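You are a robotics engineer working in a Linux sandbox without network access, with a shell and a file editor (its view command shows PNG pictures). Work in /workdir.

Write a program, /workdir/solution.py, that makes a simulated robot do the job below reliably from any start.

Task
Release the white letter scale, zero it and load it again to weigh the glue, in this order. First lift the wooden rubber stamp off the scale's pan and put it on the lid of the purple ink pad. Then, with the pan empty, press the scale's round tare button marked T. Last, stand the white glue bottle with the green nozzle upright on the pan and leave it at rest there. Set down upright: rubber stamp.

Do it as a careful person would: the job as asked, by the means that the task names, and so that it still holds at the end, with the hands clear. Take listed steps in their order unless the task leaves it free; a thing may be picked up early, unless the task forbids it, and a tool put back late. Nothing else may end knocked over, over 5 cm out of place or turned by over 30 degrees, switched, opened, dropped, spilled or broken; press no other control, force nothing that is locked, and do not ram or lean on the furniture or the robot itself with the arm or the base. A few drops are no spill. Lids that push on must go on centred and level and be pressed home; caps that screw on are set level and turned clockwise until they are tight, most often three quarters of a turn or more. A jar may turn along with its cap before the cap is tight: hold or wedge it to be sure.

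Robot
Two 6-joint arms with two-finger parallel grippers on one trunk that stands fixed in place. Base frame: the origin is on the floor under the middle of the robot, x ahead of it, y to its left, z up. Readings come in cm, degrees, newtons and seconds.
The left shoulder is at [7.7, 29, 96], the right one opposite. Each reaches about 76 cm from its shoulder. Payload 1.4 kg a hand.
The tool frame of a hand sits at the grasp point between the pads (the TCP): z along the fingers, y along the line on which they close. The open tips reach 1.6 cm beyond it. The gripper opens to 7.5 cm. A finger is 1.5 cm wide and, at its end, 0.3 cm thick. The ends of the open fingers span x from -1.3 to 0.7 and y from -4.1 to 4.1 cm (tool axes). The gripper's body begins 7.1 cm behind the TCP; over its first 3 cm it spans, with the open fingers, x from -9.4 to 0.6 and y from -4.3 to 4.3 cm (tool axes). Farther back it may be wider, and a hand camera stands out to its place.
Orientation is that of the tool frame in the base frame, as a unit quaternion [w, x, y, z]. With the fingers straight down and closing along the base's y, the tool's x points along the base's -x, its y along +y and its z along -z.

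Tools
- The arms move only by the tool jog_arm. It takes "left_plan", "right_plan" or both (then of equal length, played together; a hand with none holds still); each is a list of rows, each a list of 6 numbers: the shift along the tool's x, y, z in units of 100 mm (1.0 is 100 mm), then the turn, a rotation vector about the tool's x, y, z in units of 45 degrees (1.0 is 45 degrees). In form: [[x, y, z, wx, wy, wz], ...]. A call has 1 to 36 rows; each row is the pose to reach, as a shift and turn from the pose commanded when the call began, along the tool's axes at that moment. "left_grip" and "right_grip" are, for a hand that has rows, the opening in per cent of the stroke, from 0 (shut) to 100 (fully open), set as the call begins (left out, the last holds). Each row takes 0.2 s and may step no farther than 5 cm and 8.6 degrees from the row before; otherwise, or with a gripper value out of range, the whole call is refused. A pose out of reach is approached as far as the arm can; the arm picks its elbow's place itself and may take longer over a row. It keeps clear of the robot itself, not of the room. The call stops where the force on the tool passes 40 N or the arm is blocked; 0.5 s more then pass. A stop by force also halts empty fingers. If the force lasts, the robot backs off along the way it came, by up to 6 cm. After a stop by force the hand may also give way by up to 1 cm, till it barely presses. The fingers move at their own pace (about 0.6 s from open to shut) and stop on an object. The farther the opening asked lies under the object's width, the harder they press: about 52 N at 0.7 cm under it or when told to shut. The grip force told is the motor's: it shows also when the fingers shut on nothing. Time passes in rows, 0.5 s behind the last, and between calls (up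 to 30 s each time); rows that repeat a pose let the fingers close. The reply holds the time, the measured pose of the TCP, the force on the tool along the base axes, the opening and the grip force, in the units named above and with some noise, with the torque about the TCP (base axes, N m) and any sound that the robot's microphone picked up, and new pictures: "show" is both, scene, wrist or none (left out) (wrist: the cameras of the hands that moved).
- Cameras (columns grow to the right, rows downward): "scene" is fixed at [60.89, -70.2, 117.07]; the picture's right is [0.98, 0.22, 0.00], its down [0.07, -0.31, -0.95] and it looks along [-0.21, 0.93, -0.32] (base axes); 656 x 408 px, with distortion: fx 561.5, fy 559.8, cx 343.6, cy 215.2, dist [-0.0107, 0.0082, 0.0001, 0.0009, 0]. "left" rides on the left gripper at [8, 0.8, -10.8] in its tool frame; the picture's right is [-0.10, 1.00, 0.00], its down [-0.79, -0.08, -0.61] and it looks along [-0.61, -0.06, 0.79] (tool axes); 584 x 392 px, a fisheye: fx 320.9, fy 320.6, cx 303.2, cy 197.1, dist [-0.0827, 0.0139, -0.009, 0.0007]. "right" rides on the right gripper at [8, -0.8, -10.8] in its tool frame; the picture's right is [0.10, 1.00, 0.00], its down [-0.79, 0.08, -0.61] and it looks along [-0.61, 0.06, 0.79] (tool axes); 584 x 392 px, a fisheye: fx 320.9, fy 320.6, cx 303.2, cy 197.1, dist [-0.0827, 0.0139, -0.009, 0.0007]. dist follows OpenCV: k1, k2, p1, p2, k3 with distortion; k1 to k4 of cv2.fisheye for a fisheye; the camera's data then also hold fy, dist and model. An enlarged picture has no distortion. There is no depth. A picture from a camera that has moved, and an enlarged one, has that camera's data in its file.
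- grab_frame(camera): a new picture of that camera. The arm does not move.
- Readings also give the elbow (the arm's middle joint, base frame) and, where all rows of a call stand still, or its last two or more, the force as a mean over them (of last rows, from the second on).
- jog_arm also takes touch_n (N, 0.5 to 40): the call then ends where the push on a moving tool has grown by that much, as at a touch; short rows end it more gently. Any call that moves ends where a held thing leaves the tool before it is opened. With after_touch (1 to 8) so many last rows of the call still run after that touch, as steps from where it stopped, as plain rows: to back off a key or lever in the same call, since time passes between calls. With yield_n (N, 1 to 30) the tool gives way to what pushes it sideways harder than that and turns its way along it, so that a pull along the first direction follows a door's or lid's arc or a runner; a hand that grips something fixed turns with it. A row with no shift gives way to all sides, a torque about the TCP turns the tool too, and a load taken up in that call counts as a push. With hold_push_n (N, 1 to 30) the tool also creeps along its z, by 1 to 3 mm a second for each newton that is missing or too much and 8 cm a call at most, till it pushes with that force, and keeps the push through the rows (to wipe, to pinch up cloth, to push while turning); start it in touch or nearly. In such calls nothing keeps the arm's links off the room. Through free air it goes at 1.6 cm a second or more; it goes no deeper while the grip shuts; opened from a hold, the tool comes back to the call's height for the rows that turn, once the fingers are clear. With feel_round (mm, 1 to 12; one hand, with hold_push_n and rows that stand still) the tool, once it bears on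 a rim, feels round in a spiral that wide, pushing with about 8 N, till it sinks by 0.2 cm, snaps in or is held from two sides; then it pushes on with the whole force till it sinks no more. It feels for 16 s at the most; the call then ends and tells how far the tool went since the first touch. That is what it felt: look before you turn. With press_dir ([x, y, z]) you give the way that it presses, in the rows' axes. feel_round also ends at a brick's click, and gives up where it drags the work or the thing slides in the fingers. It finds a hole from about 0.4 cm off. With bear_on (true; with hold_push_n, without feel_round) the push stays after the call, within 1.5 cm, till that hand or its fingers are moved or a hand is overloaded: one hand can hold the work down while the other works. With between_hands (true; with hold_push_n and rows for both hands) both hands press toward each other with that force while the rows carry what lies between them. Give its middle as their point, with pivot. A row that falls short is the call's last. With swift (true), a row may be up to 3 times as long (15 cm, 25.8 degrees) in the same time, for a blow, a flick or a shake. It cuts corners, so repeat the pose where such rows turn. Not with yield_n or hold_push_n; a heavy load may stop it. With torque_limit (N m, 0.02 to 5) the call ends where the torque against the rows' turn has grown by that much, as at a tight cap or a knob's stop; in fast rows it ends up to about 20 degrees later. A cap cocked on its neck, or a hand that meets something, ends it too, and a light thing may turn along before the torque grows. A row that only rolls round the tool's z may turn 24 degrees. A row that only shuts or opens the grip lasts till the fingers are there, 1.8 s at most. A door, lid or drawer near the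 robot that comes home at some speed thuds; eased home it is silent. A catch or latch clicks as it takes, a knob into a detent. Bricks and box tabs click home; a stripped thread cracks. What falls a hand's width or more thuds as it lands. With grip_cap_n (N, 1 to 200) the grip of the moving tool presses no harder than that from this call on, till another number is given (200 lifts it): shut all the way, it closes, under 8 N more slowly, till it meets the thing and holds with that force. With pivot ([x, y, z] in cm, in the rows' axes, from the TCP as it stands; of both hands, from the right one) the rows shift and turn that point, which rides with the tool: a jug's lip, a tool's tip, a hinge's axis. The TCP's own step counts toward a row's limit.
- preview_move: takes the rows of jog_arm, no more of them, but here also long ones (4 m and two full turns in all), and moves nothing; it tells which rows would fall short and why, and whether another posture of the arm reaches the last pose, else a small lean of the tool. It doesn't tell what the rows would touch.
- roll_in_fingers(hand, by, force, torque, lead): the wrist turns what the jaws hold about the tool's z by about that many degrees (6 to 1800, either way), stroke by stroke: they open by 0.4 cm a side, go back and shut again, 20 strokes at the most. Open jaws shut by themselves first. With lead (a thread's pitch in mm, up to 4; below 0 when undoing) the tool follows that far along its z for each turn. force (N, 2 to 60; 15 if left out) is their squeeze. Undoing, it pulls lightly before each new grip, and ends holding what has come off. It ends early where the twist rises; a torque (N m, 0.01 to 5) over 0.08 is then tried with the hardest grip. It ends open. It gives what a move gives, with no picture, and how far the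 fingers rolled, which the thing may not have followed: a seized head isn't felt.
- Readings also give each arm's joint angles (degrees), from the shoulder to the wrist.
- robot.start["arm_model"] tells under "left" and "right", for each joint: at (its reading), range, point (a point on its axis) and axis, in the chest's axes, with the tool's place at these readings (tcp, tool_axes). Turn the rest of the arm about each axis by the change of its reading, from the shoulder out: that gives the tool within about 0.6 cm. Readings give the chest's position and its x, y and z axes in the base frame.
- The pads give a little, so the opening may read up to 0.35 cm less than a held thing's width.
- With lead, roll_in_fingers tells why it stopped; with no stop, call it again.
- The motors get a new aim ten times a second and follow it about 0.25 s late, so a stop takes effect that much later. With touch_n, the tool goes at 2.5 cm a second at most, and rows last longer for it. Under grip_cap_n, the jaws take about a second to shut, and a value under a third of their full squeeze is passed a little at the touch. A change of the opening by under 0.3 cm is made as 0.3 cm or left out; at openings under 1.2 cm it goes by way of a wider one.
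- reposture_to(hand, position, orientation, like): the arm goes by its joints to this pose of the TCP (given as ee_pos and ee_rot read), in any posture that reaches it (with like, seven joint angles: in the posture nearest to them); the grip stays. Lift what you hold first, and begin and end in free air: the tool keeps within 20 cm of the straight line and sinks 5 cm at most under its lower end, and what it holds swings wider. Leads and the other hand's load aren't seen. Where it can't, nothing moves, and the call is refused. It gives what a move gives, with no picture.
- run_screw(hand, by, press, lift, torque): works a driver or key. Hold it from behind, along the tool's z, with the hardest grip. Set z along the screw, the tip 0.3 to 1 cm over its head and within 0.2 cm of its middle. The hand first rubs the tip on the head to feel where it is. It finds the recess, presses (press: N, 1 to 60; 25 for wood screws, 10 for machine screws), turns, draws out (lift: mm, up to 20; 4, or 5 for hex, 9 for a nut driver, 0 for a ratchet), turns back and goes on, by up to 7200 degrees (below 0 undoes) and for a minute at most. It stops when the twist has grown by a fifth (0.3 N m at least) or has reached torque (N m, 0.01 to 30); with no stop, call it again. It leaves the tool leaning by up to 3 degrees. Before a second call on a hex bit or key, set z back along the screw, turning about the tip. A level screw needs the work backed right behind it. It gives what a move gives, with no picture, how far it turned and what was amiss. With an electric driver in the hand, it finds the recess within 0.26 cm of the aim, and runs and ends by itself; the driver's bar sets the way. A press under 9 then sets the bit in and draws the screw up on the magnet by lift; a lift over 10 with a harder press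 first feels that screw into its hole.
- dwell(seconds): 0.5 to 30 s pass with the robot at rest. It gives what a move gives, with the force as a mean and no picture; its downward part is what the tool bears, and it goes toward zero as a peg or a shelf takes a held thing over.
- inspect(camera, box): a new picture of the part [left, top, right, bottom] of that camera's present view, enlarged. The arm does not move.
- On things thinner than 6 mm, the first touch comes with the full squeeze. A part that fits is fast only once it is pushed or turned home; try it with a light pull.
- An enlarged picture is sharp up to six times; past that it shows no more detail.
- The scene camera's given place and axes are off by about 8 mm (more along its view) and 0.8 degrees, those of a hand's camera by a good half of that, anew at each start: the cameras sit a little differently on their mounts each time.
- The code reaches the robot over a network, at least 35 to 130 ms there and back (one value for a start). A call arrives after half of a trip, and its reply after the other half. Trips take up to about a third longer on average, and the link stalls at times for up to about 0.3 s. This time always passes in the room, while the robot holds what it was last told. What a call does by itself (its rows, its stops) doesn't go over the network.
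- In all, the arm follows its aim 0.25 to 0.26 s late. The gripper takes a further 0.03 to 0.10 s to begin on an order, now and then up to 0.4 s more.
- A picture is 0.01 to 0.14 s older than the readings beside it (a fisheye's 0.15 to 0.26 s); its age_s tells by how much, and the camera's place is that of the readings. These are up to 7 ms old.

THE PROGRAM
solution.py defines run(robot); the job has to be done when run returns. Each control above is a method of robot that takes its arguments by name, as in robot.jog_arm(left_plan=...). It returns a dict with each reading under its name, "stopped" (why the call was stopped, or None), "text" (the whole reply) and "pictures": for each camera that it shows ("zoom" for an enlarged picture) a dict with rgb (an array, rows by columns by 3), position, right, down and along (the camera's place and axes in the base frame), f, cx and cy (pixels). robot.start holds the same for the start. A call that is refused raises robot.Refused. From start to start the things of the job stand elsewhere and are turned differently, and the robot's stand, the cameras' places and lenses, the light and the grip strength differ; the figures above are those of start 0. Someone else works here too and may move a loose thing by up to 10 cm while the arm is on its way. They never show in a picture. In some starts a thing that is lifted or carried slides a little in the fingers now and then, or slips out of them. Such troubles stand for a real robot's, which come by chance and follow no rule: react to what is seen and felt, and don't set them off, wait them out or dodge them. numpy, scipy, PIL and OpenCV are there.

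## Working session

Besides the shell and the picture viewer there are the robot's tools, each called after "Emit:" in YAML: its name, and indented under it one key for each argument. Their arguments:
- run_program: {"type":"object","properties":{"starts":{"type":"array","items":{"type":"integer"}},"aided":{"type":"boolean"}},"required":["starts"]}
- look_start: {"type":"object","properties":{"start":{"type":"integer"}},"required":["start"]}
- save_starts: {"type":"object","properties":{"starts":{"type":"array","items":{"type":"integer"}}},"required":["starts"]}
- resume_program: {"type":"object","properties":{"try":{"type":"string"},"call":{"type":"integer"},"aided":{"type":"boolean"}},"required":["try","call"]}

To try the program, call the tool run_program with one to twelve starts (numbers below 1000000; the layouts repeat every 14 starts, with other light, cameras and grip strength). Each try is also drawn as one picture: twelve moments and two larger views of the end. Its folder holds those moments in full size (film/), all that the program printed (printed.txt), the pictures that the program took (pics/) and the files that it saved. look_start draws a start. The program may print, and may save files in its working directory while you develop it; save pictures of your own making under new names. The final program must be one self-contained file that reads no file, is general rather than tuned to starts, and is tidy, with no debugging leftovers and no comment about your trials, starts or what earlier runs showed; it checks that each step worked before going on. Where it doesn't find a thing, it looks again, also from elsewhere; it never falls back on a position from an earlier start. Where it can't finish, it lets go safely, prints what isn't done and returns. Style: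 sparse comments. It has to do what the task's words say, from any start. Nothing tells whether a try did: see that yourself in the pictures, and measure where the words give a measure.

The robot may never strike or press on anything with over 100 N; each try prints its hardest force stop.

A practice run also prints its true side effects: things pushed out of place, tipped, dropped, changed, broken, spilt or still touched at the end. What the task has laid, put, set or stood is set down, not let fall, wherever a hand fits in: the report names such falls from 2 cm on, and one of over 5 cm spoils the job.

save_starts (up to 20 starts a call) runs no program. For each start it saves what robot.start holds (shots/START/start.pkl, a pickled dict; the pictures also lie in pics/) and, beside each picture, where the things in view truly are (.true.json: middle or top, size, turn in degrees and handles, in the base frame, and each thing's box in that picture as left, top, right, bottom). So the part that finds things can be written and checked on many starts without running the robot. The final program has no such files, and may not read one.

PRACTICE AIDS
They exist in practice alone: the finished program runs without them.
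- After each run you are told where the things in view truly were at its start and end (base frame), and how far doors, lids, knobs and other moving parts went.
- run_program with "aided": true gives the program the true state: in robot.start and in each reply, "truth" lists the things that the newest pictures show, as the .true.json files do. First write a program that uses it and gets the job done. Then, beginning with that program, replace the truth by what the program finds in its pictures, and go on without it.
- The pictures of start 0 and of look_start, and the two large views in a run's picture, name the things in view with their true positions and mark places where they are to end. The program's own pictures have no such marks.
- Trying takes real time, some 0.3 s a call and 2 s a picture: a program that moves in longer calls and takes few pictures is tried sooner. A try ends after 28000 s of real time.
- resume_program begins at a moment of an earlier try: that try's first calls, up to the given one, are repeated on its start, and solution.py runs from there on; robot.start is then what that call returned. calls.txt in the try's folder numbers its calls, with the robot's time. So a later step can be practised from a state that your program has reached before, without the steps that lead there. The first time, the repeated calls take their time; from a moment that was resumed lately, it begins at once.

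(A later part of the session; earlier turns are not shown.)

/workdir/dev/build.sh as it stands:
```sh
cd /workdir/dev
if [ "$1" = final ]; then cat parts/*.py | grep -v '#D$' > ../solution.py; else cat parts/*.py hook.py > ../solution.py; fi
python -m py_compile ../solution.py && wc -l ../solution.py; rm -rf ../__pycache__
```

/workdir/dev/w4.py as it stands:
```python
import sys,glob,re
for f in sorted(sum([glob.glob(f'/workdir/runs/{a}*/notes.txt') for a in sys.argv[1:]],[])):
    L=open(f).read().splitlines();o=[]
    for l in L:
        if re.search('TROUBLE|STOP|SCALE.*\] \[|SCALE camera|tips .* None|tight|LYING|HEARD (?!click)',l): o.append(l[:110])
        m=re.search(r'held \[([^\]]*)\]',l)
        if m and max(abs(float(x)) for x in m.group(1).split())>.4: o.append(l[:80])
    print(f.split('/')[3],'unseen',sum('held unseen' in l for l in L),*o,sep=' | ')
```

```bash
cd /workdir; ls; ls runs | tail -30; OMP_NUM_THREADS=1 python dev/w4.py 021 | head -100
```

```text
dev
pics
runs
shots
solution.py
start0
017_start12
017_start3
017_start5
017_start8
018_start1000
018_start1001
018_start1002
018_start1003
018_start1004
018_start1005
018_start1006
018_start1007
018_start1008
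018_start1009
018_start1010
018_start1011
020_start1000
020_start34
021_start2012
021_start2013
021_start2014
021_start2015
021_start2016
021_start2017
021_start2018
021_start2019
021_start2020
021_start2021
021_start2022
021_start2023
021_start2012 | unseen | 0 | [28|27] held [0.   0.01 0.55] [-0.25  0.38  0.06] 0.97 0.56
021_start2013 | unseen | 0
021_start2014 | unseen | 0
021_start2015 | unseen | 0
021_start2016 | unseen | 0
021_start2017 | unseen | 0 | [85|90] STOP right stopped in row 3 (right hand): the held thing left the tool; the commanded pose is now the  | [85|90] TROUBLE the bottle has slipped
021_start2018 | unseen | 0 | [100|97] held [ 0.18 -0.12 -0.54] [ 2.32 -0.45  0.35] 1.00 0.37
021_start2019 | unseen | 0
021_start2020 | unseen | 0 | [32|32] held [-0.03  0.05 -2.02] [-0.39 -1.84 -0.2 ] 0.84 0.89 | [98|101] held [ 0.08 -0.2  -0.42] [-0.57 -0.57 -0.8 ] 0.87 0.35 | [99|103] STOP left stopped in row 3 (left hand): the held thing left the tool; the commanded pose is now the m | [99|103] TROUBLE the bottle has slipped | [129|135] held [ 0.09  0.08 -0.51] [ 0.02 -0.19  0.52] 1.00 0.27
021_start2021 | unseen | 0 | [33|30] held [ 0.   -0.   -0.68] [0.02 1.07 0.07] 0.98 0.60 | [96|92] tight route 0.65 | [100|96] STOP right stopped in row 1 (right hand): the held thing left the tool; the commanded pose is now the | [100|96] TROUBLE the bottle has slipped
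021_start2022 | unseen | 0 | [43|39] TROUBLE the stamp is not on the lid yet
021_start2023 | unseen | 0 | [15|14] TROUBLE the stamp is not where it was | [35|33] held [ 0.    0.02 -0.41] [-0.16 -0.24  0.57] 1.00 0.71/workdir/dev/w4.py:5: SyntaxWarning: invalid escape sequence '\]'
  if re.search('TROUBLE|STOP|SCALE.*\] \[|SCALE camera|tips .* None|tight|LYING|HEARD (?!click)',l): o.append(l[:110])
```

```bash
cd /workdir; cat dev/parts/40_job.py
```

```text
STRIDE = {'stamp': 4.5, 'bottle': 2.5}
PLACE = {'stamp': ('pad', LID_Z * UP, [5.7, 3.8]), 'bottle': ('scale', PAN, [7.3, 7])}


class Job:
    def __init__(self, robot):
        self.robot, self.world = robot, World()
        self.arms = [Arm(robot, hand) for hand in ('left', 'right')]
        self.scene = self.view = None
        self.seen, self.failed, self.missed, self.setbacks = [], [], [], 0

    def spot(self, view, names):
        self.seen = []
        for name in names if 'scale' in self.world.things else ():
            fitted = self.world.find(view, name)
            if fitted:
                view = fitted
                self.seen.append(name)
        report(self, view, names)  #D
        return view

    def watch(self, *names):
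        """Look through the scene camera; tells whether it shows all of names."""
        error, cov = self.scene or (np.zeros(6), np.diag([.6 * DEG] * 3 + [2 if self.world.things else .6] * 3) ** 2)
        view = scene_view(self.robot.grab_frame(camera='scene')['pictures']['scene'], error, cov)
        view = self.world.register(view, 'scene')
        if view.placed_well:
            self.scene = view.error, view.cov + np.diag([1e-6] * 3 + [.01] * 3)
        self.spot(view, names)
        return len(self.seen) == len(names)

    def look(self, arm, *names):
        """Look through a hand's camera, which also tells where that hand truly is."""
        view = arm.look()
        if not arm.calibrated and not arm.held and arm.width > 3:
            arm.calibrate(view)
            view = arm.view(view.picture)
        self.view = self.spot(self.world.register(view, arm.hand), names)
        arm.learn(self.view)
        return len(self.seen) == len(names)

    def travel(self, arm, pose):
        if arm.move(*route(arm, self.world, pose)):
            raise Trouble('the hand was stopped on its way')

    def park(self, arm):
        if not arm.parked:
            side = 1 if arm.hand == 'left' else -1
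            home = np.array([27, side * 32, 101.0]), tool(0, 0)
            if 'scale' in self.world.things:
                self.travel(arm, home)
            else:
                arm.move(home)
            arm.parked = True

    def overlook(self, arm, point, distance=15):
        for tilt in (15, 22, 29, 36, 43):
            R = tool(radial(arm, point), tilt * DEG)
            pose = point - distance * R @ unit(APEX - arm.mount_p) - R @ APEX, R
            if arm.margin(*pose) > 8 * DEG:
                break
        return pose

    def use(self, arm):
        """Clear the other arm away and, the first time, find this one's errors over the scale."""
        self.park(self.arms[arm is self.arms[0]])
        if arm.surveyed:
            return
        arm.grip(4.5, hold=0)
        for offset in ([0, 0], [-1, -2.5], [2, -2], [0, 2.5], [-2.5, 0], [2.5, 1], [0, -4.5], [0, 0]):
            pose = self.overlook(arm, self.world['scale'].at(np.r_[offset, PAN_Z]))
            if room(self.world, pose, 4.5) > 0 and not (arm.surveyed and arm.calibrated):
                self.travel(arm, pose)
                self.look(arm)
                arm.surveyed |= self.view.placed_well
        if not arm.surveyed:
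            raise Trouble(f'the {arm.hand} camera does not show the scale')

    def survey(self):
        """Find the scale, and the other things if they show."""
        self.watch('bottle', 'pad', 'stamp')
        if not self.world.things:
            for arm in self.arms:
                self.park(arm)
            self.watch('bottle', 'pad', 'stamp')
        for y in (0, -10, 10):
            for arm in reversed(self.arms):
                if not self.world.things:
                    arm.move(self.overlook(arm, np.array([48, y, 77]), distance=22))
                    self.look(arm)
                    self.park(arm)
        if not self.world.things:
            raise Trouble('the scale is not to be seen')

    def locate(self, name):
        """Find name, looking from more places as long as it doesn't show."""
        active = [arm for arm in self.arms if arm.surveyed and not arm.parked]
        if any(self.look(arm, name) for arm in active):
            return
        if self.setbacks not in (3, 5):  # the scene camera may be what misleads
            if self.watch(name):
                return
            for arm in self.arms:
                self.park(arm)
            if self.watch(name):
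                return
        places = [self.world[name].p] if name in self.world.things else []
        places += [np.array([x, y, self.world.table]) for x, y in ((52, 14), (58, 0), (52, -14), (42, 24))]
        for place in places:
            for arm in sorted(self.arms, key=lambda a: flat(place - a.kin.points[0])):
                pose = self.outlook(arm, place, name == 'bottle')
                if pose:
                    self.use(arm)
                    self.travel(arm, pose)
                    if self.look(arm, name):
                        return
        raise Trouble(f'the {name} is not to be seen')

    def outlook(self, arm, place, tall):
        for tilt in (45, 55, 35) if tall else (25, 35, 45):
            R = tool(radial(arm, place), tilt * DEG)
            pose = backed((place + 10 * UP * tall, R), 16)
            if arm.margin(*pose) > 0 and room(self.world, pose, 7.5) > 1:
                return pose
        return None

    def close_in(self, arm, name, stages):
        """Go through stages (functions of the thing that give a pose), and check at each that it stays put."""
        for k, stage in enumerate(stages):
            before = self.world[name].copy()
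            if k == 0:
                self.travel(arm, stage(before))
            elif arm.nudge(*stage(before), step=1.5) or arm.settle(*stage(before), within=.35, tries=3) > 1.2:
                raise Trouble(f'the hand did not get to the {name}')
            if not self.look(arm, *{name} - {'scale'}):
                raise Trouble(f'the {name} is not where it was')
            if flat(self.world[name].p - before.p) > (1.3 if k else 3):
                raise Trouble(f'the {name} has moved')

    def take(self, grasp):
        arm, name = grasp.arm, grasp.thing.name
        self.use(arm)
        arm.grip(7.5, hold=0)
        if name == 'stamp':
            stages = [lambda t, d=d: backed(grasp.pose(t), d) for d in (11, 5, 1)]
        else:
            stages = [lambda t: (t.at(18 * UP) - 20 * level(grasp.azimuth), tool(grasp.azimuth, 38 * DEG))]
            stages += [lambda t, d=d: backed(grasp.pose(t), d) for d in (8, 4.5, 1)]
        self.close_in(arm, name, stages)
        if arm.settle(*grasp.pose(self.world[name])) > .6:
            raise Trouble(f'the hand did not get round the {name}')
        arm.grip(0, hold=4)
        note('closed', arm.width, arm.pose()[0] - grasp.pose(self.world[name])[0], 'lag', arm.lag(), arm.force)  #D
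        if abs(arm.width + .1 - grasp.width) > .5:
            raise Trouble(f'the fingers missed the {name}')
        arm.held = in_hand(self.world[name], arm.pose())
        arm.held.p[1] -= arm.held.at(GRIP[name])[1]
        arm.held_width = arm.width

    def footing(self, thing):
        """Lowest and highest level under the thing."""
        levels = self.world.support(thing.bulk())
        return levels.min(), levels.max()

    def check_held(self, arm, *names):
        """See that the thing is still in the fingers, and how it sits there now."""
        name = arm.held.name
        if arm.squeeze < 5:
            arm.command([arm.aim], hold=3)
        thing = self.world.things[name] = in_room(arm.held, arm.pose())
        if arm.width < 1 or abs(arm.width - arm.held_width) > .45 and np.ptp(self.footing(thing)) == 0:
            raise Trouble(f'the {name} has slipped')
        self.look(arm, *names)
        seen = self.world.follow(self.view, in_room(arm.held, self.view.hand()))
        if seen:
            held = in_hand(seen, self.view.hand())
            note('held', (held.p - arm.held.p) @ arm.pose()[1].T, rotv(held.R @ arm.held.R.T) / DEG, seen.agree, seen.seen)  #D
            shift = (held.at(GRIP[name]) - arm.held.at(GRIP[name]))
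            if np.linalg.norm(shift) > .3:
                arm.held.p += shift
        else:  #D
            note('held unseen')  #D

    def carry(self, arm, spot_now, names):
        """Lift the held thing and take it in short strides to just over spot_now(); returns the pose to rest it."""
        name, R, planned, watched = arm.held.name, arm.pose()[1], None, False
        for _ in range(45):
            spot, here = spot_now(), arm.pose()
            if planned is None or flat(spot - planned) > 2:
                planned, (score, R_end) = spot, best_setting(arm, self.world, arm.held, R, spot)
                if score < -2:
                    raise Trouble(f'the place for the {name} is out of reach')
            goal = setting(arm.held, R_end, np.r_[spot[:2], self.world.table + PAN_Z + 1.3])
            way, p = goal[0] - here[0], here[0]
            note('carry', way, 'lag', arm.lag(), arm.force, arm.width, truth(name, in_room(arm.held, here), self.world))  #D
            if way[2] < .5 and flat(way) < .7:
                if not watched:
                    self.watch(*names)
                    watched = True
                if flat(spot_now() - spot) < 1.5:
                    return setting(arm.held, R_end, spot)
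            elif way[2] < .5:
                via = route(arm, self.world, goal)[0]
                p, R = between((p, R), via, min(1, STRIDE[name] / max(flat(via[0] - p), .1)))
            stopped = arm.nudge(np.r_[p[:2], here[0][2] + .9 * way[2]], R, step=1.2)
            self.check_held(arm, *names)
            if stopped:
                raise Trouble(f'the {name} has slipped or caught on something')
        raise Trouble(f'the {name} cannot be brought there')

    def set_down(self, arm, pose):
        """Lower the held thing till its support stops the hand, and let go."""
        for _ in range(16):
            sunk = arm.sink(1.0 if arm.lag() > 0 else .6, pose)
            above = arm.pose()[0][2] - pose[0][2]
            note('down', arm.pose()[0] - pose[0], 'lag', arm.lag(), arm.force, truth(arm.held.name, in_room(arm.held, arm.pose()), self.world, self, arm))  #D
            if arm.width < 1 or sunk < .2 and arm.lag() < -1.2 - np.clip(above, 0, 1.2):
                break
        arm.sink(min(0, arm.lag() + .6))
        self.let_go(arm)

    def let_go(self, arm):
        thing, arm.held = in_room(arm.held, arm.pose()), None
        foot = np.r_[thing.p[:2], self.world.support(thing.p[None])]
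        self.world.things[thing.name] = Thing(thing.name, foot, turn(thing.yaw))
        arm.grip(7.5)

    def back_off(self, arm):
        p, R = arm.pose()
        arm.nudge(*raised(backed((p, R), 10), .7), step=1.5)

    def recover(self):
        """Put down what is held and get the hands clear of the things."""
        for arm in self.arms:
            if arm.held and arm.width > 1:
                thing = in_room(arm.held, arm.pose())
                self.set_down(arm, setting(arm.held, arm.pose()[1], np.r_[thing.p[:2], self.footing(thing)[1]]))
            elif arm.held:
                self.let_go(arm)
            if not arm.parked and 'scale' in self.world.things and room(self.world, arm.pose(), 7.5) < 2.5:
                arm.grip(7.5)
                self.back_off(arm)

    def placed(self, name):
        """Whether the thing rests on the lid or the pan, whichever is its place."""
        base, middle, half = PLACE[name]
        local = self.world[base].local(self.world[name].bulk()) - middle
        return (np.abs(local[:, :2]) < half).all() and local[:, 2].min() > -.8

    def move(self, name, spot_now, names=()):
        """Put the thing on spot_now(); tells whether there was a way to."""
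        grasp = best_grasp(self.arms, self.world, name, spot_now(), self.failed)
        if grasp:
            self.failed.append(grasp)
            self.take(grasp)
            self.failed.pop()
            self.set_down(grasp.arm, self.carry(grasp.arm, spot_now, names))
            self.back_off(grasp.arm)
            self.look(grasp.arm, *names, name)
            if name not in self.seen:
                self.locate(name)
        return bool(grasp)

    def clear_pan(self):
        if not self.world.things:
            self.survey()
        for name in ('pad', 'bottle', 'stamp'):
            if name not in self.world.things or name == 'stamp':
                self.locate(name)
        if self.placed('stamp'):
            return
        if not self.move('stamp', lambda: self.world['pad'].at(LID_Z * UP), ['pad']):
            for offset in ([0, 0, 0], [-4, 3, 0], [-4, -3, 0]):
                spot = self.world['scale'].at(PAN + offset)
                if flat(spot - self.world['stamp'].p) > 2 and self.move('stamp', lambda: spot):
                    break
        if not self.placed('stamp'):
            raise Trouble('the stamp is not on the lid yet')

    def tare(self):
        def over(height):
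            return lambda scale: (scale.at(BUTTON) + height * UP - R @ [.3, 0, 1.6], R)

        options = []
        for arm in self.arms:
            for tilt in (15, 22, 30):
                R = tool(radial(arm, self.world['scale'].at(BUTTON)), tilt * DEG)
                cost = tilt / 50 + .7 * self.missed.count(arm)
                options.append((ease(arm, self.world, over(1)(self.world['scale']), 0) - cost, arm, R))
        _, arm, R = max(options, key=lambda o: o[0])
        self.use(arm)
        arm.grip(0, hold=0)
        self.close_in(arm, 'scale', [lambda scale: backed(over(1)(scale), 8), over(4), over(1.2)])
        if not self.view.placed_well or arm.settle(*over(1)(self.world['scale'])) > .5:
            raise Trouble('the hand did not get over the button')
        pose, clicked = over(0)(self.world['scale']), False
        while not clicked and arm.lag() > -7 and arm.force[2] < 32 and arm.pose()[0][2] > pose[0][2] - 1.2:
            arm.sink(.5 if arm.lag() > -1.5 else 1, pose)
            clicked = 'click' in str(arm.reply.get('heard'))
            note('press', arm.pose()[0] - pose[0], 'lag', arm.lag(), arm.force, clicked)  #D
        for _ in range(2 * clicked):
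            arm.sink(.7, pose, hold=1)
        arm.move(raised(pose, 3), backed(raised(pose, 3), 6), step=2)
        if not clicked:
            self.missed.append(arm)
            arm.surveyed = arm.calibrated = False
            raise Trouble('the button did not click')

    def weigh(self):
        self.locate('bottle')
        if not self.placed('bottle'):
            self.move('bottle', lambda: self.world['scale'].at(PAN))
            self.finish()
        if not self.placed('bottle'):
            raise Trouble('the bottle is not on the pan')

    def review(self):
        self.watch('bottle', 'pad', 'stamp')
        if not self.placed('stamp'):
            self.clear_pan()
        if not self.placed('bottle'):
            self.weigh()
        if not self.world['stamp'].upright:
            raise Trouble('the stamp has toppled')

    def persist(self, step, tries=10):
        for self.setbacks in range(tries):
            try:
                if self.setbacks:
                    self.recover()
                step()
                return True
            except (Trouble, self.robot.Refused, np.linalg.LinAlgError) as trouble:
                print(f'Setback: {trouble}.')
                note('TROUBLE', trouble)  #D
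        return False

    def finish(self):
        self.recover()
        for arm in self.arms:
            self.park(arm)


def run(robot):
    job = Job(robot)
    steps = {'put the stamp on the ink pad': job.clear_pan, 'press the tare button': job.tare,
             'stand the glue on the pan': job.weigh, 'leave both upright in their places': job.review}
    for name in list(steps):
        if not job.persist(steps[name]):
            break
        del steps[name]
    job.persist(job.finish, tries=3)
    print('Not done: ' + '; '.join(steps) + '.' if steps else 'Done.')
```

```bash
cd /workdir; sed -n 1,70p runs/021_start2022/notes.txt | cut -c1-260
```

```text
[1|0] SCALE moved [52.54 -4.04 77.08]
[1|0] look scene ok1 bottle=[69.9  4.  77.1] y24 a0.92 s0.81 pad=[62.1 15.3 77.1] y122 a0.95 s0.92 stamp=[62.7 -1.5 78.9] y122 a0.99 s1.00
[2|0] look scene ok1 stamp=[62.7 -1.5 78.9] y122 a0.99 s1.00
[2|0] plan stamp -2
[2|0] plan stamp 1.64 right 5.20 4.85 38.00
[7|7] tips right [ 0.21 -0.05 -0.16]
[7|7] look right ok1 e2.9
[10|9] tips right [ 0.21 -0.05 -0.16]
[10|9] look right ok1 e3.0
[13|12] rubber [-0.37 -2.58 -2.06 -0.29]
[13|12] look right ok1 stamp=[62.3 -1.3 78.9] y116 a0.91 s1.00 e2.8
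[15|14] rubber [ 0.19 -2.16 -1.57 -0.16]
[15|14] look right ok1 stamp=[62.3 -1.2 78.9] y115 a1.00 s1.00 e2.9
[18|16] rubber [ 0.54 -2.36 -1.24 -0.04]
[18|16] look right ok1 stamp=[62.3 -1.1 78.9] y115 a0.93 s1.00 e3.0
[22|21] closed 5.12 [0.11 0.11 0.03] lag -0.51 [-7.5 -4.   0.7]
[22|21] carry [-8.48 -1.74  1.31] lag -0.51 [-7.5 -4.   0.7] 5.12 
[24|22] look right ok1 e2.9
[24|22] held [ 0.   -0.01  0.08] [0.16 0.41 0.08] 0.93 0.61
[24|22] carry [-8.14 -1.69  1.28] lag 0.57 [-11.5  -4.7   0.2] 5.12 
[26|23] look right ok1 e2.9
[26|23] held [0.01 0.   0.08] [0.22 0.2  0.02] 0.91 0.63
[26|23] carry [-8.02 -1.58  0.95] lag 1.31 [ 9.6  4.7 -2.5] 5.12 
[28|24] look right ok1 e2.9
[28|24] held [ 0.03 -0.05  0.08] [ 0.14  0.09 -0.02] 0.96 0.64
[28|24] carry [-8.08 -1.62 -0.23] lag 1.04 [10.2  5.  -1.7] 5.12 
[30|26] look right ok1 e3.0
[30|26] held [ 0.01 -0.01  0.08] [ 0.24  0.41 -0.02] 0.98 0.63
[30|26] carry [-3.88 -0.62  0.01] lag 1.05 [10.9  5.2 -1.7] 5.12 
[32|28] look right ok1 e3.1
[32|28] held [ 0.01 -0.01  0.07] [ 0.22  0.52 -0.04] 0.98 0.63
[32|28] carry [ 0.01  0.14 -0.18] lag 0.90 [ 7.2  3.5 -2.3] 5.12 
[33|28] look scene ok1
[34|30] down [0.3  0.11 1.57] lag -0.17 [ 2.3 -0.2 -0.2] 
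[35|31] down [0.08 0.18 1.29] lag -0.49 [-2.7 -2.1  2.8] 
[36|32] down [0.11 0.13 0.77] lag -0.58 [-2.4 -1.2  1.4] 
[37|32] down [0.01 0.13 0.2 ] lag -0.61 [-0.5  0.5  1.4] 
[38|34] down [ 0.04  0.13 -0.18] lag -0.82 [0.  0.4 2.6] 
[39|34] down [ 0.07  0.18 -0.22] lag -1.38 [-2.5 -1.7  4.4] 
[43|39] rubber [-0.27 -2.51 -1.96 -0.25]
[43|39] look right ok1 stamp=[53.8 -2.7 78.9] y119 a0.93 s1.00 e3.0
[43|39] TROUBLE the stamp is not on the lid yet
[44|39] rubber [-0.23 -2.47 -1.97 -0.26]
[44|39] look right ok1 stamp=[53.9 -2.7 78.9] y119 a0.94 s1.00 e2.9
[44|39] plan stamp 1.66 left 2.40 -26.64 38.00
[49|47] tips left [ 0.11  0.83 -0.13]
[49|47] look left ok1 e3.0
[52|49] tips left [ 0.09  0.82 -0.17]
[52|49] look left ok1 e3.2
[55|52] rubber [ 0.01 -0.54 -1.76 -0.74]
[55|52] look left ok1 stamp=[53.7 -2.5 78.9] y119 a0.96 s1.00 e3.4
[58|55] rubber [ 0.19 -0.51 -1.43 -0.7 ]
[58|55] look left ok1 stamp=[53.7 -2.5 78.9] y119 a1.00 s1.00 e3.3
[60|56] rubber [ 0.38 -0.45 -1.05 -0.57]
[60|56] look left ok1 stamp=[53.7 -2.5 78.9] y118 a0.91 s1.00 e3.2
[66|63] closed 2.33 [-0.13  0.07 -0.42] lag 0.28 [ 4.1 -2.2  0.4]
[66|63] carry [ 8.31 17.67  1.31] lag 0.28 [ 4.1 -2.2  0.4] 2.33 
[68|64] look left ok1 pad=NONE e3.2
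[68|64] held [ 0.   -0.01  0.13] [-0.29 -0.1  -0.07] 0.96 0.37
[68|64] carry [ 8.64 17.52  1.3 ] lag 1.34 [ 3.8 -2.8 -3.3] 2.33 
[70|65] look left ok1 pad=NONE e3.2
[70|65] held [-0.  -0.   0.1] [-0.08  0.18 -0.13] 0.88 0.37
[70|65] carry [ 8.48 17.63 -0.19] lag 1.03 [-0.3  0.5 -1.5] 2.33 
[72|67] look left ok1 pad=NONE e3.3
[72|67] held [-0.   -0.01  0.12] [-0.05 -0.16 -0.2 ] 0.96 0.37
[72|67] carry [ 7.12 13.96  0.02] lag 1.12 [-3.2  0.5 -1.3] 2.33 
[74|69] look left ok1 pad=[60.9 16.4 77.1] y122 a0.85 s0.57 e3.2
[74|69] held [-0.   -0.01  0.1 ] [-0.01 -0.05 -0.21] 1.00 0.39
[74|69] carry [ 3.95 11.1  -0.2 ] lag 1.00 [ 5.8 -2.8 -2. ] 2.33 
[76|71] look left ok1 pad=[60.9 16.4 77.1] y122 a0.80 s0.81 e3.2
```

```bash
cd /workdir; ls runs/021_start2022 runs/021_start2022/film | head -50; sed -n 1,40p runs/021_start2023/notes.txt | cut -c1-260
```

```text
runs/021_start2022:
calls.txt
film
film.png
log.pkl
notes.txt
pics
printed.txt
solution.py

runs/021_start2022/film:
00_0s.png
01_7s.png
02_23s.png
03_34s.png
04_52s.png
05_69s.png
06_75s.png
07_94s.png
08_105s.png
09_124s.png
10_145s.png
11_153s.png
[1|0] SCALE moved [52.14  1.15 76.97]
[1|0] look scene ok1 bottle=[70.1  9.7 77. ] y84 a0.89 s0.75 pad=[55.3 22.6 77. ] y129 a0.88 s1.00 stamp=[58.2  5.8 78.8] y37 a0.96 s1.00
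[2|0] look scene ok1 stamp=[58.2  5.8 78.8] y37 a0.96 s1.00
[2|0] plan stamp 1.51 left 5.20 -27.80 38.00
[7|7] tips left [ 0.09  0.12 -0.14]
[7|7] look left ok1 e4.1
[10|9] tips left [ 0.08  0.07 -0.09]
[10|9] look left ok1 e4.3
[13|12] rubber [ 0.07 -2.23 -2.02 -0.28]
[13|12] look left ok1 stamp=[58.2  5.7 78.8] y38 a0.99 s1.00 e3.5
[15|14] look left ok1 stamp=NONE e3.6
[15|14] TROUBLE the stamp is not where it was
[18|18] rubber [-0.2  -2.08 -2.35 -0.43]
[18|18] look left ok1 stamp=[50.9  7.9 78.8] y43 a0.99 s1.00 e3.5
[18|18] plan stamp 1.57 left 5.20 -20.70 38.00
[21|21] rubber [ 0.25 -2.12 -2.01 -0.28]
[21|21] look left ok1 stamp=[50.9  8.  78.8] y43 a0.99 s1.00 e3.9
[24|24] rubber [ 0.47 -2.1  -1.71 -0.18]
[24|24] look left ok1 stamp=[50.8  8.  78.8] y43 a1.00 s1.00 e3.8
[26|26] rubber [ 0.89 -2.42 -1.33 -0.05]
[26|26] look left ok1 stamp=[50.7  8.  78.7] y43 a1.00 s1.00 e3.7
[29|29] closed 5.09 [ 0.28 -0.14  0.21] lag -0.30 [-3.4  2.2  0.5]
[29|29] carry [ 4.47 14.47  1.33] lag -0.30 [-3.4  2.2  0.5] 5.09 
[31|30] look left ok0 pad=[55.3 22.3 77. ] y129 a0.93 s0.37 e3.7
[31|30] held [ 0.    0.02 -0.04] [-0.23  0.8   0.56] 1.00 0.66
[31|30] carry [ 4.72 13.79  1.3 ] lag 0.81 [-2.   0.8 -3.1] 5.09 
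[33|32] look left ok1 pad=[55.3 22.  77. ] y128 a0.95 s0.39 e3.7
[33|32] held [ 0.    0.01 -0.03] [-0.15 -0.4   0.09] 1.00 0.66
[33|32] carry [ 4.39 13.92  0.05] lag 0.73 [ 3.6 -1.1 -2.2] 5.09 
[35|33] look left ok1 pad=[55.3 22.2 77. ] y128 a0.88 s0.67 e3.7
[35|33] held [ 0.    0.02 -0.41] [-0.16 -0.24  0.57] 1.00 0.71
[35|33] carry [3.2  9.89 0.3 ] lag 0.66 [-2.3 -0.3 -1.8] 5.09 
[37|35] look left ok1 pad=[55.4 22.3 77. ] y128 a0.91 s0.81 e3.8
[37|35] held [ 0.01  0.02 -0.01] [-0.58  0.35  0.66] 1.00 0.71
[37|35] carry [2.21 5.75 0.16] lag 0.81 [ 0.7 -0.2 -1.1] 5.09 
[39|37] look left ok1 pad=[55.5 22.6 77. ] y128 a0.95 s0.73 e3.9
[39|37] held [ 0.    0.01 -0.01] [ 0.12 -0.    0.72] 0.98 0.73
[39|37] carry [ 0.2   1.71 -1.  ] lag -0.12 [-7.8 -0.2 -0.4] 5.09 
[41|39] look left ok1 pad=[55.4 22.8 77. ] y128 a0.93 s0.66 e3.9
[41|39] held [-0.01  0.02 -0.  ] [-0.03  0.04  0.72] 0.86 0.73
```

```bash
cd /workdir; sh dev/build.sh final; wc -l solution.py; grep -n -E "note\(|report\(|truth|open\(|pickle|#D" solution.py; awk 'length>120' solution.py | wc -l; python -m pyflakes solution.py 2>&1 | head; sed -n 1,420p solution.py
```

```text
1395 ../solution.py
1395 solution.py
0
python3.13: No module named pyflakes
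"""Clear the letter scale, tare it and weigh the glue. Lengths in cm, angles in radians."""
import copy
import functools
import itertools
import time

import cv2
import numpy as np
from scipy.spatial.transform import Rotation

UP = np.array([0.0, 0.0, 1.0])
DEG = np.pi / 180


class Trouble(Exception):
    pass


def unit(v):
    return np.asarray(v, float) / np.linalg.norm(v)


def rotm(v):
    return cv2.Rodrigues(np.asarray(v, float))[0]


def rotv(R):
    return cv2.Rodrigues(R)[0].ravel()


def proper(M):
    return Rotation.from_matrix(M).as_matrix()


def turn(a):
    return rotm(a * UP)


def wrap(a, period=2 * np.pi):
    return (a + period / 2) % period - period / 2


def heading(v):
    return np.arctan2(v[1], v[0])


def level(a):
    return np.array([np.cos(a), np.sin(a), 0.0])


def flat(v):
    return np.hypot(v[0], v[1])


def tool(azimuth, tilt):
    """Fingers leaning by tilt from straight down toward azimuth, closing along a level line."""
    z = np.sin(tilt) * level(azimuth) - np.cos(tilt) * UP
    y = level(azimuth + np.pi / 2)
    return np.column_stack([np.cross(y, z), y, z])


def backed(pose, distance):
    return pose[0] - distance * pose[1][:, 2], pose[1]


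def raised(pose, height):
    return pose[0] + height * UP, pose[1]


def between(a, b, t):
    return a[0] + t * (b[0] - a[0]), rotm(t * rotv(b[1] @ a[1].T)) @ a[1]


def ring(a, b, r, z, at=(0, 0), n=6):
    """Points round a level a-by-b rectangle with corner radius r."""
    out = []
    for k, (sx, sy) in enumerate([(1, 1), (-1, 1), (-1, -1), (1, -1)]):
        t = (k + np.linspace(0, 1, n)) * np.pi / 2
        out.append(np.c_[at[0] + sx * (a / 2 - r) + r * np.cos(t),
                         at[1] + sy * (b / 2 - r) + r * np.sin(t), np.full(n, z)])
    return np.unique(np.vstack(out).round(5), axis=0)


def solid(*rings, at=(0, 0)):
    return np.vstack([ring(*r, at=at) for r in rings])


def lathe(*profile, at=(0, 0)):
    return solid(*[(d, d, d / 2, z) for d, z in profile], at=at)


def ovals(*profile):
    t = np.arange(24) * np.pi / 12
    x, y = (np.sign(v) * np.abs(v) ** .83 / 2 for v in (np.cos(t), np.sin(t)))
    return np.vstack([np.c_[a * x, b * y, np.full(24, z)] for a, b, z in profile])


def grid(*axes):
    return np.stack(np.meshgrid(*axes, indexing='ij'), -1).reshape(-1, len(axes))


# Shapes, each from the middle of its foot. A part is (convex points, map that is high inside, samples).
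PAN_Z, LID_Z, CAP_Z = 1.8, 1.6, 15.2
PAN = np.array([0, 1.8, PAN_Z])
BUTTON = np.array([5.5, -8.6, 2.1])
DISPLAY = np.array([0, -8.55, PAN_Z])
WOOD = np.array([0, 0, 1.6])
GRIP = {'stamp': WOOD, 'bottle': CAP_Z * UP}
STAMP_BOX = solid((5.2, 2.4, 0, 0), (5.2, 2.4, 0, 2.8))
RUBBER = solid((4.9, 2.1, 0, 0), (4.9, 2.1, 0, .4))
CAP = np.vstack([lathe((2.85, 14.3), (2.85, 16.05)), lathe((1.8, 16.4))])
SHAPES = {
    'scale': [(solid((16.5, 21.5, 1.75, 1.8), (16.85, 21.85, 1.93, 1.73), (17, 22, 2, 1.55),
                     (17, 22, 2, 1.4), (16.6, 21.6, 1.8, 1.2)), 'light', 160),
              (ring(6, 2.4, 0, PAN_Z, DISPLAY), 'dim', 28),
              (lathe((1.75, 1.8), (1.75, 2.05), at=BUTTON), 'dim', 16)],
    'stamp': [(solid((5.0, 2.2, .1, .4), (5.2, 2.4, .2, .55), (5.2, 2.4, .2, 2.6), (5.13, 2.33, .17, 2.73),
                     (4.9, 2.1, .1, 2.8)), 'wood', 70)],
    'pad': [(solid((11, 7.2, .1, 0), (11, 7.2, .1, LID_Z)), 'purple', 60),
            (ring(8.1, 4.0, 0, LID_Z), 'light', 48)],
    'bottle': [(lathe((1.75, 16.4), (1.78, 17.3), (1.45, 18.0), (.58, 19.45), (.3, 19.6)), 'green', 40),
               (ovals((6.6, 2.85, 0), (7.2, 3.4, .6), (7.6, 3.7, 7), (7.7, 3.75, 11), (7.5, 3.7, 12.2),
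                      (6.6, 3.45, 13.1), (4.5, 2.95, 13.7), (2.7, 2.6, 14.1)), 'pale', 70)],
}


class Thing:
    def __init__(self, name, p, R):
        self.name, self.p, self.R = name, np.array(p, float), R

    def at(self, local):
        return local @ self.R.T + self.p

    def local(self, X):
        return (X - self.p) @ self.R

    @property
    def yaw(self):
        return heading(self.R[:, 0])

    @property
    def upright(self):
        return self.R[2, 2] > .95

    def copy(self):
        return Thing(self.name, self.p, self.R)

    def points(self):
        return self.at(np.vstack([part[0] for part in SHAPES[self.name]]))

    def bulk(self):
        return self.at(STAMP_BOX if self.name == 'stamp' else SHAPES['bottle'][1][0])


def camera_pose(picture):
    return (np.array(picture['position'], float),
            proper(np.column_stack([picture['right'], picture['down'], picture['along']])))


def ramp(x, lo, hi):
    return np.clip((x - lo) / (hi - lo), 0, 1)


class View:
    """A picture and its camera, whose stated pose is off by error: a turn about pivot, then a shift."""
    arm = None

    def __init__(self, picture, c, R, pivot, error, cov):
        self.picture, self.rgb = picture, np.asarray(picture['rgb'])
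        self.stated, self.pivot, self.cov = (c, R), pivot, cov
        self.white = np.percentile(self.rgb.reshape(-1, 3), 95, axis=0)
        self.maps = {}
        self.correct(error)

    def placed(self, error):
        W = rotm(error[:3])
        return self.pivot + error[3:] + W @ (self.stated[0] - self.pivot), W @ self.stated[1]

    def correct(self, error):
        self.error = error
        self.c, self.R = self.placed(error)

    def hand(self):
        return self.pivot + self.error[3:], rotm(self.error[:3]) @ self.tool_axes

    def pixels(self, X, pose=None):
        c, R = pose or (self.c, self.R)
        pic, (x, y, z) = self.picture, np.moveaxis((X - c) @ R, -1, 0)
        d = pic.get('dist')
        if pic.get('model') == 'fisheye':
            r = np.hypot(x, y) + 1e-9
            t = np.arctan2(r, z)
            s = np.minimum(t, 1.2) ** 2
            k = t * (1 + s * (d[0] + s * (d[1] + s * (d[2] + s * d[3])))) / r
            u, v = x * k, y * k
        else:
            z = np.maximum(z, 1e-2)
            u, v = x / z, y / z
            if d is not None:
                s = np.minimum(u * u + v * v, 2)
                k = 1 + s * (d[0] + s * (d[1] + s * d[4]))
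                u, v = (u * k + 2 * d[2] * u * v + d[3] * (s + 2 * u * u),
                        v * k + d[2] * (s + 2 * v * v) + 2 * d[3] * u * v)
        return np.stack([u * pic['f'] + pic['cx'], v * pic.get('fy', pic['f']) + pic['cy']], -1)

    def rays(self, uv):
        pic, uv = self.picture, np.atleast_2d(uv)
        u, v = (uv[:, 0] - pic['cx']) / pic['f'], (uv[:, 1] - pic['cy']) / pic.get('fy', pic['f'])
        z = np.ones(len(u))
        if pic.get('model') == 'fisheye':
            d, r = pic['dist'], np.hypot(u, v) + 1e-9
            t = r
            for _ in range(10):
                s = np.minimum(t, 1.2) ** 2
                t = r / (1 + s * (d[0] + s * (d[1] + s * (d[2] + s * d[3]))))
            z = r / np.tan(t)
        D = np.c_[u, v, z] @ self.R.T
        return D / np.linalg.norm(D, axis=1)[:, None]

    def sample(self, image, uv, outside=0.0):
        shape = uv.shape[:-1]
        uv = np.clip(uv, -9, 9000).astype(np.float32).reshape(-1, 2)
        n = len(uv)
        uv = np.resize(uv, (n // 1024 + 1, 1024, 2))
        out = cv2.remap(image, uv, None, cv2.INTER_LINEAR, borderValue=(outside,) * 3)
        return out.reshape(-1, *image.shape[2:])[:n].reshape(shape + image.shape[2:])

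    def outline(self, P, n):
        """n points on the silhouette of the convex set P, their pixels and outward normals."""
        D = P - self.c
        U = D / np.linalg.norm(D, axis=1)[:, None]
        axis = unit(U.mean(0))
        if (U @ axis).min() < .2:
            axis = -UP
        e1 = unit(np.cross(axis, [.3, .9, .1]))
        plane = np.c_[D @ e1, D @ np.cross(axis, e1)] / np.maximum(D @ axis, 1e-2)[:, None]
        a = cv2.convexHull((plane * 1000).astype(np.float32), returnPoints=False).ravel()
        b = np.roll(a, -1)
        length = np.linalg.norm(U[a] - U[b], axis=1) + 1e-12
        ends = np.r_[0, np.cumsum(length)]
        t = (np.arange(n) + .5) / n * ends[-1]
        i = np.searchsorted(ends, t) - 1
        edge = P[b[i]] - P[a[i]]
        X = P[a[i]] + edge * ((t - ends[i]) / length[i])[:, None]
        uv = self.pixels(X)
        d = self.pixels(X + .01 * edge) - uv
        return X, uv, np.c_[d[:, 1], -d[:, 0]] / (np.linalg.norm(d, axis=1)[:, None] + 1e-12)

    def cover(self, solids, grow=0):
        mask = np.zeros(self.rgb.shape[:2], np.uint8)
        for P in solids:
            if ((P - self.c) @ self.R[:, 2]).max() > 0:
                cv2.fillPoly(mask, [np.clip(self.outline(P, 100)[1], -3000, 3000).round().astype(np.int32)], 1)
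        return cv2.dilate(mask, np.ones((2 * grow + 1,) * 2, np.uint8)) > 0


def scene_view(picture, error, cov):
    c, R = camera_pose(picture)
    return View(picture, c, R, c, error, cov)


def gripper_solids(width):
    """Convex pieces of the hand in tool axes: two fingers, body, motor, camera."""
    def box(x, y, z):
        return grid(np.array(x, float), np.array(y, float), np.array(z, float))

    def finger(s):
        y = s * width / 2
        return np.vstack([box([-.4, .5], [y, y + s * .3], [1.6]), box([-1.3, .7], [y, y + s * .5], [.3]),
                          box([-8.6, 1.0], [y, y + s * 2.4], [-6.2]), box([-8.6, .8], [y, y + s * 2.0], [-7.1])])

    return [finger(1), finger(-1), box([-9.4, .6], [-4.5, 4.5], [-6.8, -10.1]),
            box([-7.5, -1.3], [-3.1, 3.1], [-10.1, -26]), box([7.3, 10.7], [-1.9, 1.9], [-10.4, -13.8])]


def sharpened(mask, tint):
    """mask with its rim redrawn from tint, which blurs evenly on any ground."""
    small, medium, large = (np.ones((k, k), np.uint8) for k in (3, 5, 7))
    high, low = cv2.dilate(tint, large), cv2.erode(tint, large)
    return np.maximum(cv2.erode(mask, small), cv2.dilate(mask, medium) * (tint - low) / (high - low + .005))


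def colour_map(view, name):
    if name not in view.maps:
        rgb = view.rgb.astype(np.float32) / view.white.astype(np.float32)
        r, g, b = np.moveaxis(cv2.GaussianBlur(rgb, (3, 3), .6), -1, 0)
        mean = (r + g + b) / 3
        if name in ('light', 'pale'):
            m = np.minimum(rgb.min(-1), 1.2)
        elif name == 'dim':
            m = 1 - colour_map(view, 'light')
        elif name == 'purple':
            m = ramp((b - g) / (b + g + .08), .005, .05) * ramp((r - g) / (r + g + .08), -.16, -.06)
        elif name == 'green':
            m = sharpened(ramp((g - r) / (g + r + .08), .02, .14), g - r)
        elif name == 'red':
            m = ramp((r - g) / (r + g + .08), .17, .27)
        else:
            m = (ramp((g - b) / (g + b + .05) + .11 * np.minimum(mean, .9), .125, .185) * ramp(mean, .1, .17)
                 * ramp((r - g) / (r + g + .05), -.04, .02) * (1 - colour_map(view, 'red')))
            m = sharpened(m, g - b)
        view.maps[name] = m.astype(np.float32)
    return view.maps[name]


def hidden(view):
    """Where the picture shows the camera's own hand or lies outside the lens's circle."""
    if 'hidden' not in view.maps:
        mask = np.zeros(view.rgb.shape[:2], bool)
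        if view.arm:
            p, R = view.hand()
            mask = view.cover([p + P @ R.T for P in gripper_solids(view.width)[:3]], 5 if view.arm.calibrated else 12)
            black = (view.rgb.max(-1) < 6).astype(np.uint8)
            rows, cols = np.indices(mask.shape)
            rim = np.hypot(cols - view.picture['cx'], rows - view.picture['cy']) > .8 * view.picture['f']
            if view.picture.get('model') == 'fisheye':
                mask |= rim & (cv2.dilate(black, np.ones((11, 11), np.uint8)) > 0)
        view.maps['hidden'] = mask
    return view.maps['hidden']


def blocked(view, thing, others):
    """1 where thing's outline can't be trusted: behind the hand or against another thing."""
    def hides(other):
        if thing.name in ('scale', 'pad'):
            return other.name in ('stamp', 'bottle')
        return other.name in ('stamp', 'bottle') and flat(other.p - view.c) < flat(thing.p - view.c)

    solids = [o.points() for o in others if o.name != thing.name and hides(o)]
    if thing.name == 'bottle' and 0 < thing.local(view.c)[2] < CAP_Z + 2:
        solids.append(thing.at(CAP))
    return (hidden(view) | view.cover(solids, 3)).astype(np.float32)


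STEP = {'light': .15, 'dim': .08, 'pale': .15, 'wood': .3, 'purple': .3, 'green': .3}


def step_down(name, inside, outside):
    """The sign of the step across an outline: the bottle may be lighter or darker than what is behind it."""
    return np.where(outside > np.median(inside, axis=-1, keepdims=True), -1, 1) if name == 'pale' else 1


def find_edges(view, name, uv, normals, reach):
    """Offset along each normal to the best step down of the colour map, and whether there is one."""
    t = np.arange(-reach - 2, reach + 2.01, .5)
    profile = view.sample(colour_map(view, name), uv[:, None] + t[:, None] * normals[:, None], np.nan)
    sign = step_down(name, *np.nan_to_num(profile[:, [0, -1]].T, nan=.5))
    drop = np.nan_to_num((profile[:, :-6] - profile[:, 6:]).T * sign).T
    a, b, c, t = drop[:, :-2], drop[:, 1:-1], drop[:, 2:], t[4:-4]
    worth = np.where((b >= a) & (b >= c), np.minimum(b, 2.5 * STEP[name]) + .1 * b, 0)
    k = np.argmax(worth * (1 - .5 * (t / (reach + 1)) ** 2), 1)
    a, b, c, worth = (m[np.arange(len(k)), k] for m in (a, b, c, worth))
    return t[k] + .25 * np.clip((a - c) / (a - 2 * b + c - 1e-9), -1, 1), worth > STEP[name]


FIXED = np.zeros(6)
ON_TOP = np.array([0, 0, 20 * DEG, 3, 3, .03])
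UNMOVED = np.array([0, 0, 10 * DEG, .7, .7, .03])
HELD = np.array([3 * DEG, 3 * DEG, 5 * DEG, .15, .15, 1])


def fit(view, things, others=(), reaches=(12, 8, 5, 3, 3), prior=None):
    """Fit the camera and things [(thing, spread of turn and shift)] to the picture's edges, in place.

    Each thing gets seen (visible share of its outline), agree (share of that on an edge) and parts
    (share of each part's whole outline on an edge).
    """
    mean, cov = prior or (view.error, view.cov)
    starts = [thing.copy() for thing, _ in things]
    info = np.zeros((6 + 6 * len(things),) * 2)
    info[:6, :6] = np.linalg.inv(cov)
    info[6:, 6:] = np.diag(1 / np.maximum(np.concatenate([s for _, s in things]), 1e-4) ** 2)
    x = np.r_[view.error - mean, np.zeros(6 * len(things))]
    free = np.flatnonzero(np.r_[np.ones(6), np.concatenate([s for _, s in things])])
    info = info[np.ix_(free, free)]
    everything = [t for t, _ in things] + [o for o in others if all(o.name != t.name for t, _ in things)]

    def moved(x, i):
        d, start = x[6 + 6 * i:12 + 6 * i], starts[i]
        R, pivot = rotm(d[:3]) @ start.R, GRIP.get(start.name, 0 * UP)
        return Thing(start.name, start.at(pivot) + d[3:] - R @ pivot, R)

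    def misfit(x):
        camera = view.placed(mean + x[:6])
        return np.concatenate([((view.pixels(moved(x, i).at(P), camera) - uv) * normals).sum(1)
                               for i, (P, uv, normals, _, _) in enumerate(marks)])

    for reach in reaches:
        marks = []
        for thing, _ in things:
            mask, rows, visible = blocked(view, thing, everything), [], []
            for P, name, n in SHAPES[thing.name]:
                X, uv, normals = view.outline(thing.at(P), n)
                shown = view.sample(mask, uv + 3 * normals, 1.0) + view.sample(mask, uv - 3 * normals, 1.0) == 0
                offset, ok = find_edges(view, name, uv, normals, reach)
                visible.append((shown & ok).sum() if name == 'pale' else shown.sum())
                rows.append(np.c_[thing.local(X), uv + offset[:, None] * normals, normals][shown & ok])
            ends, rows = np.cumsum([len(r) for r in rows]), np.vstack(rows)
            marks.append((rows[:, :3], rows[:, 3:5], rows[:, 5:], np.array(visible), ends))
        for _ in range(3):
            r = misfit(x)
            J = np.column_stack([(misfit(x + 1e-4 * np.eye(len(x))[k]) - r) / 1e-4 for k in free])
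            w = 1 / (1 + (r / max(1.2, reach / 3)) ** 2) ** 2 / max(1.5, reach) ** 2
            total = J.T @ (w[:, None] * J) + info
            x[free] -= np.linalg.solve(total, J.T @ (w * r) + info @ x[free])
        view.correct(mean + x[:6])
        for i, (thing, _) in enumerate(things):
            thing.p, thing.R = moved(x, i).p, moved(x, i).R
    view.cov = np.linalg.inv(total)[:6, :6]
    misses = np.split(np.abs(misfit(x)), np.cumsum([len(m[0]) for m in marks]))
    for (thing, _), miss, (P, _, _, visible, ends) in zip(things, misses, marks):
        hits = miss < np.clip(.13 * view.picture['f'] / np.linalg.norm(thing.at(P) - view.c, axis=1), 1.3, 3)
        counts = np.array([n for _, _, n in SHAPES[thing.name]])
        thing.agree, thing.seen = hits.sum() / max(visible.sum(), 1), visible.sum() / counts.sum()
        thing.parts = np.array([h.sum() for h in np.split(hits, ends[:-1])]) / counts
    view.surprise = np.sqrt(x[:6] @ info[:6, :6] @ x[:6])


def take_white(view, scale, others=()):
    """Take the scale's top as the picture's white."""
```

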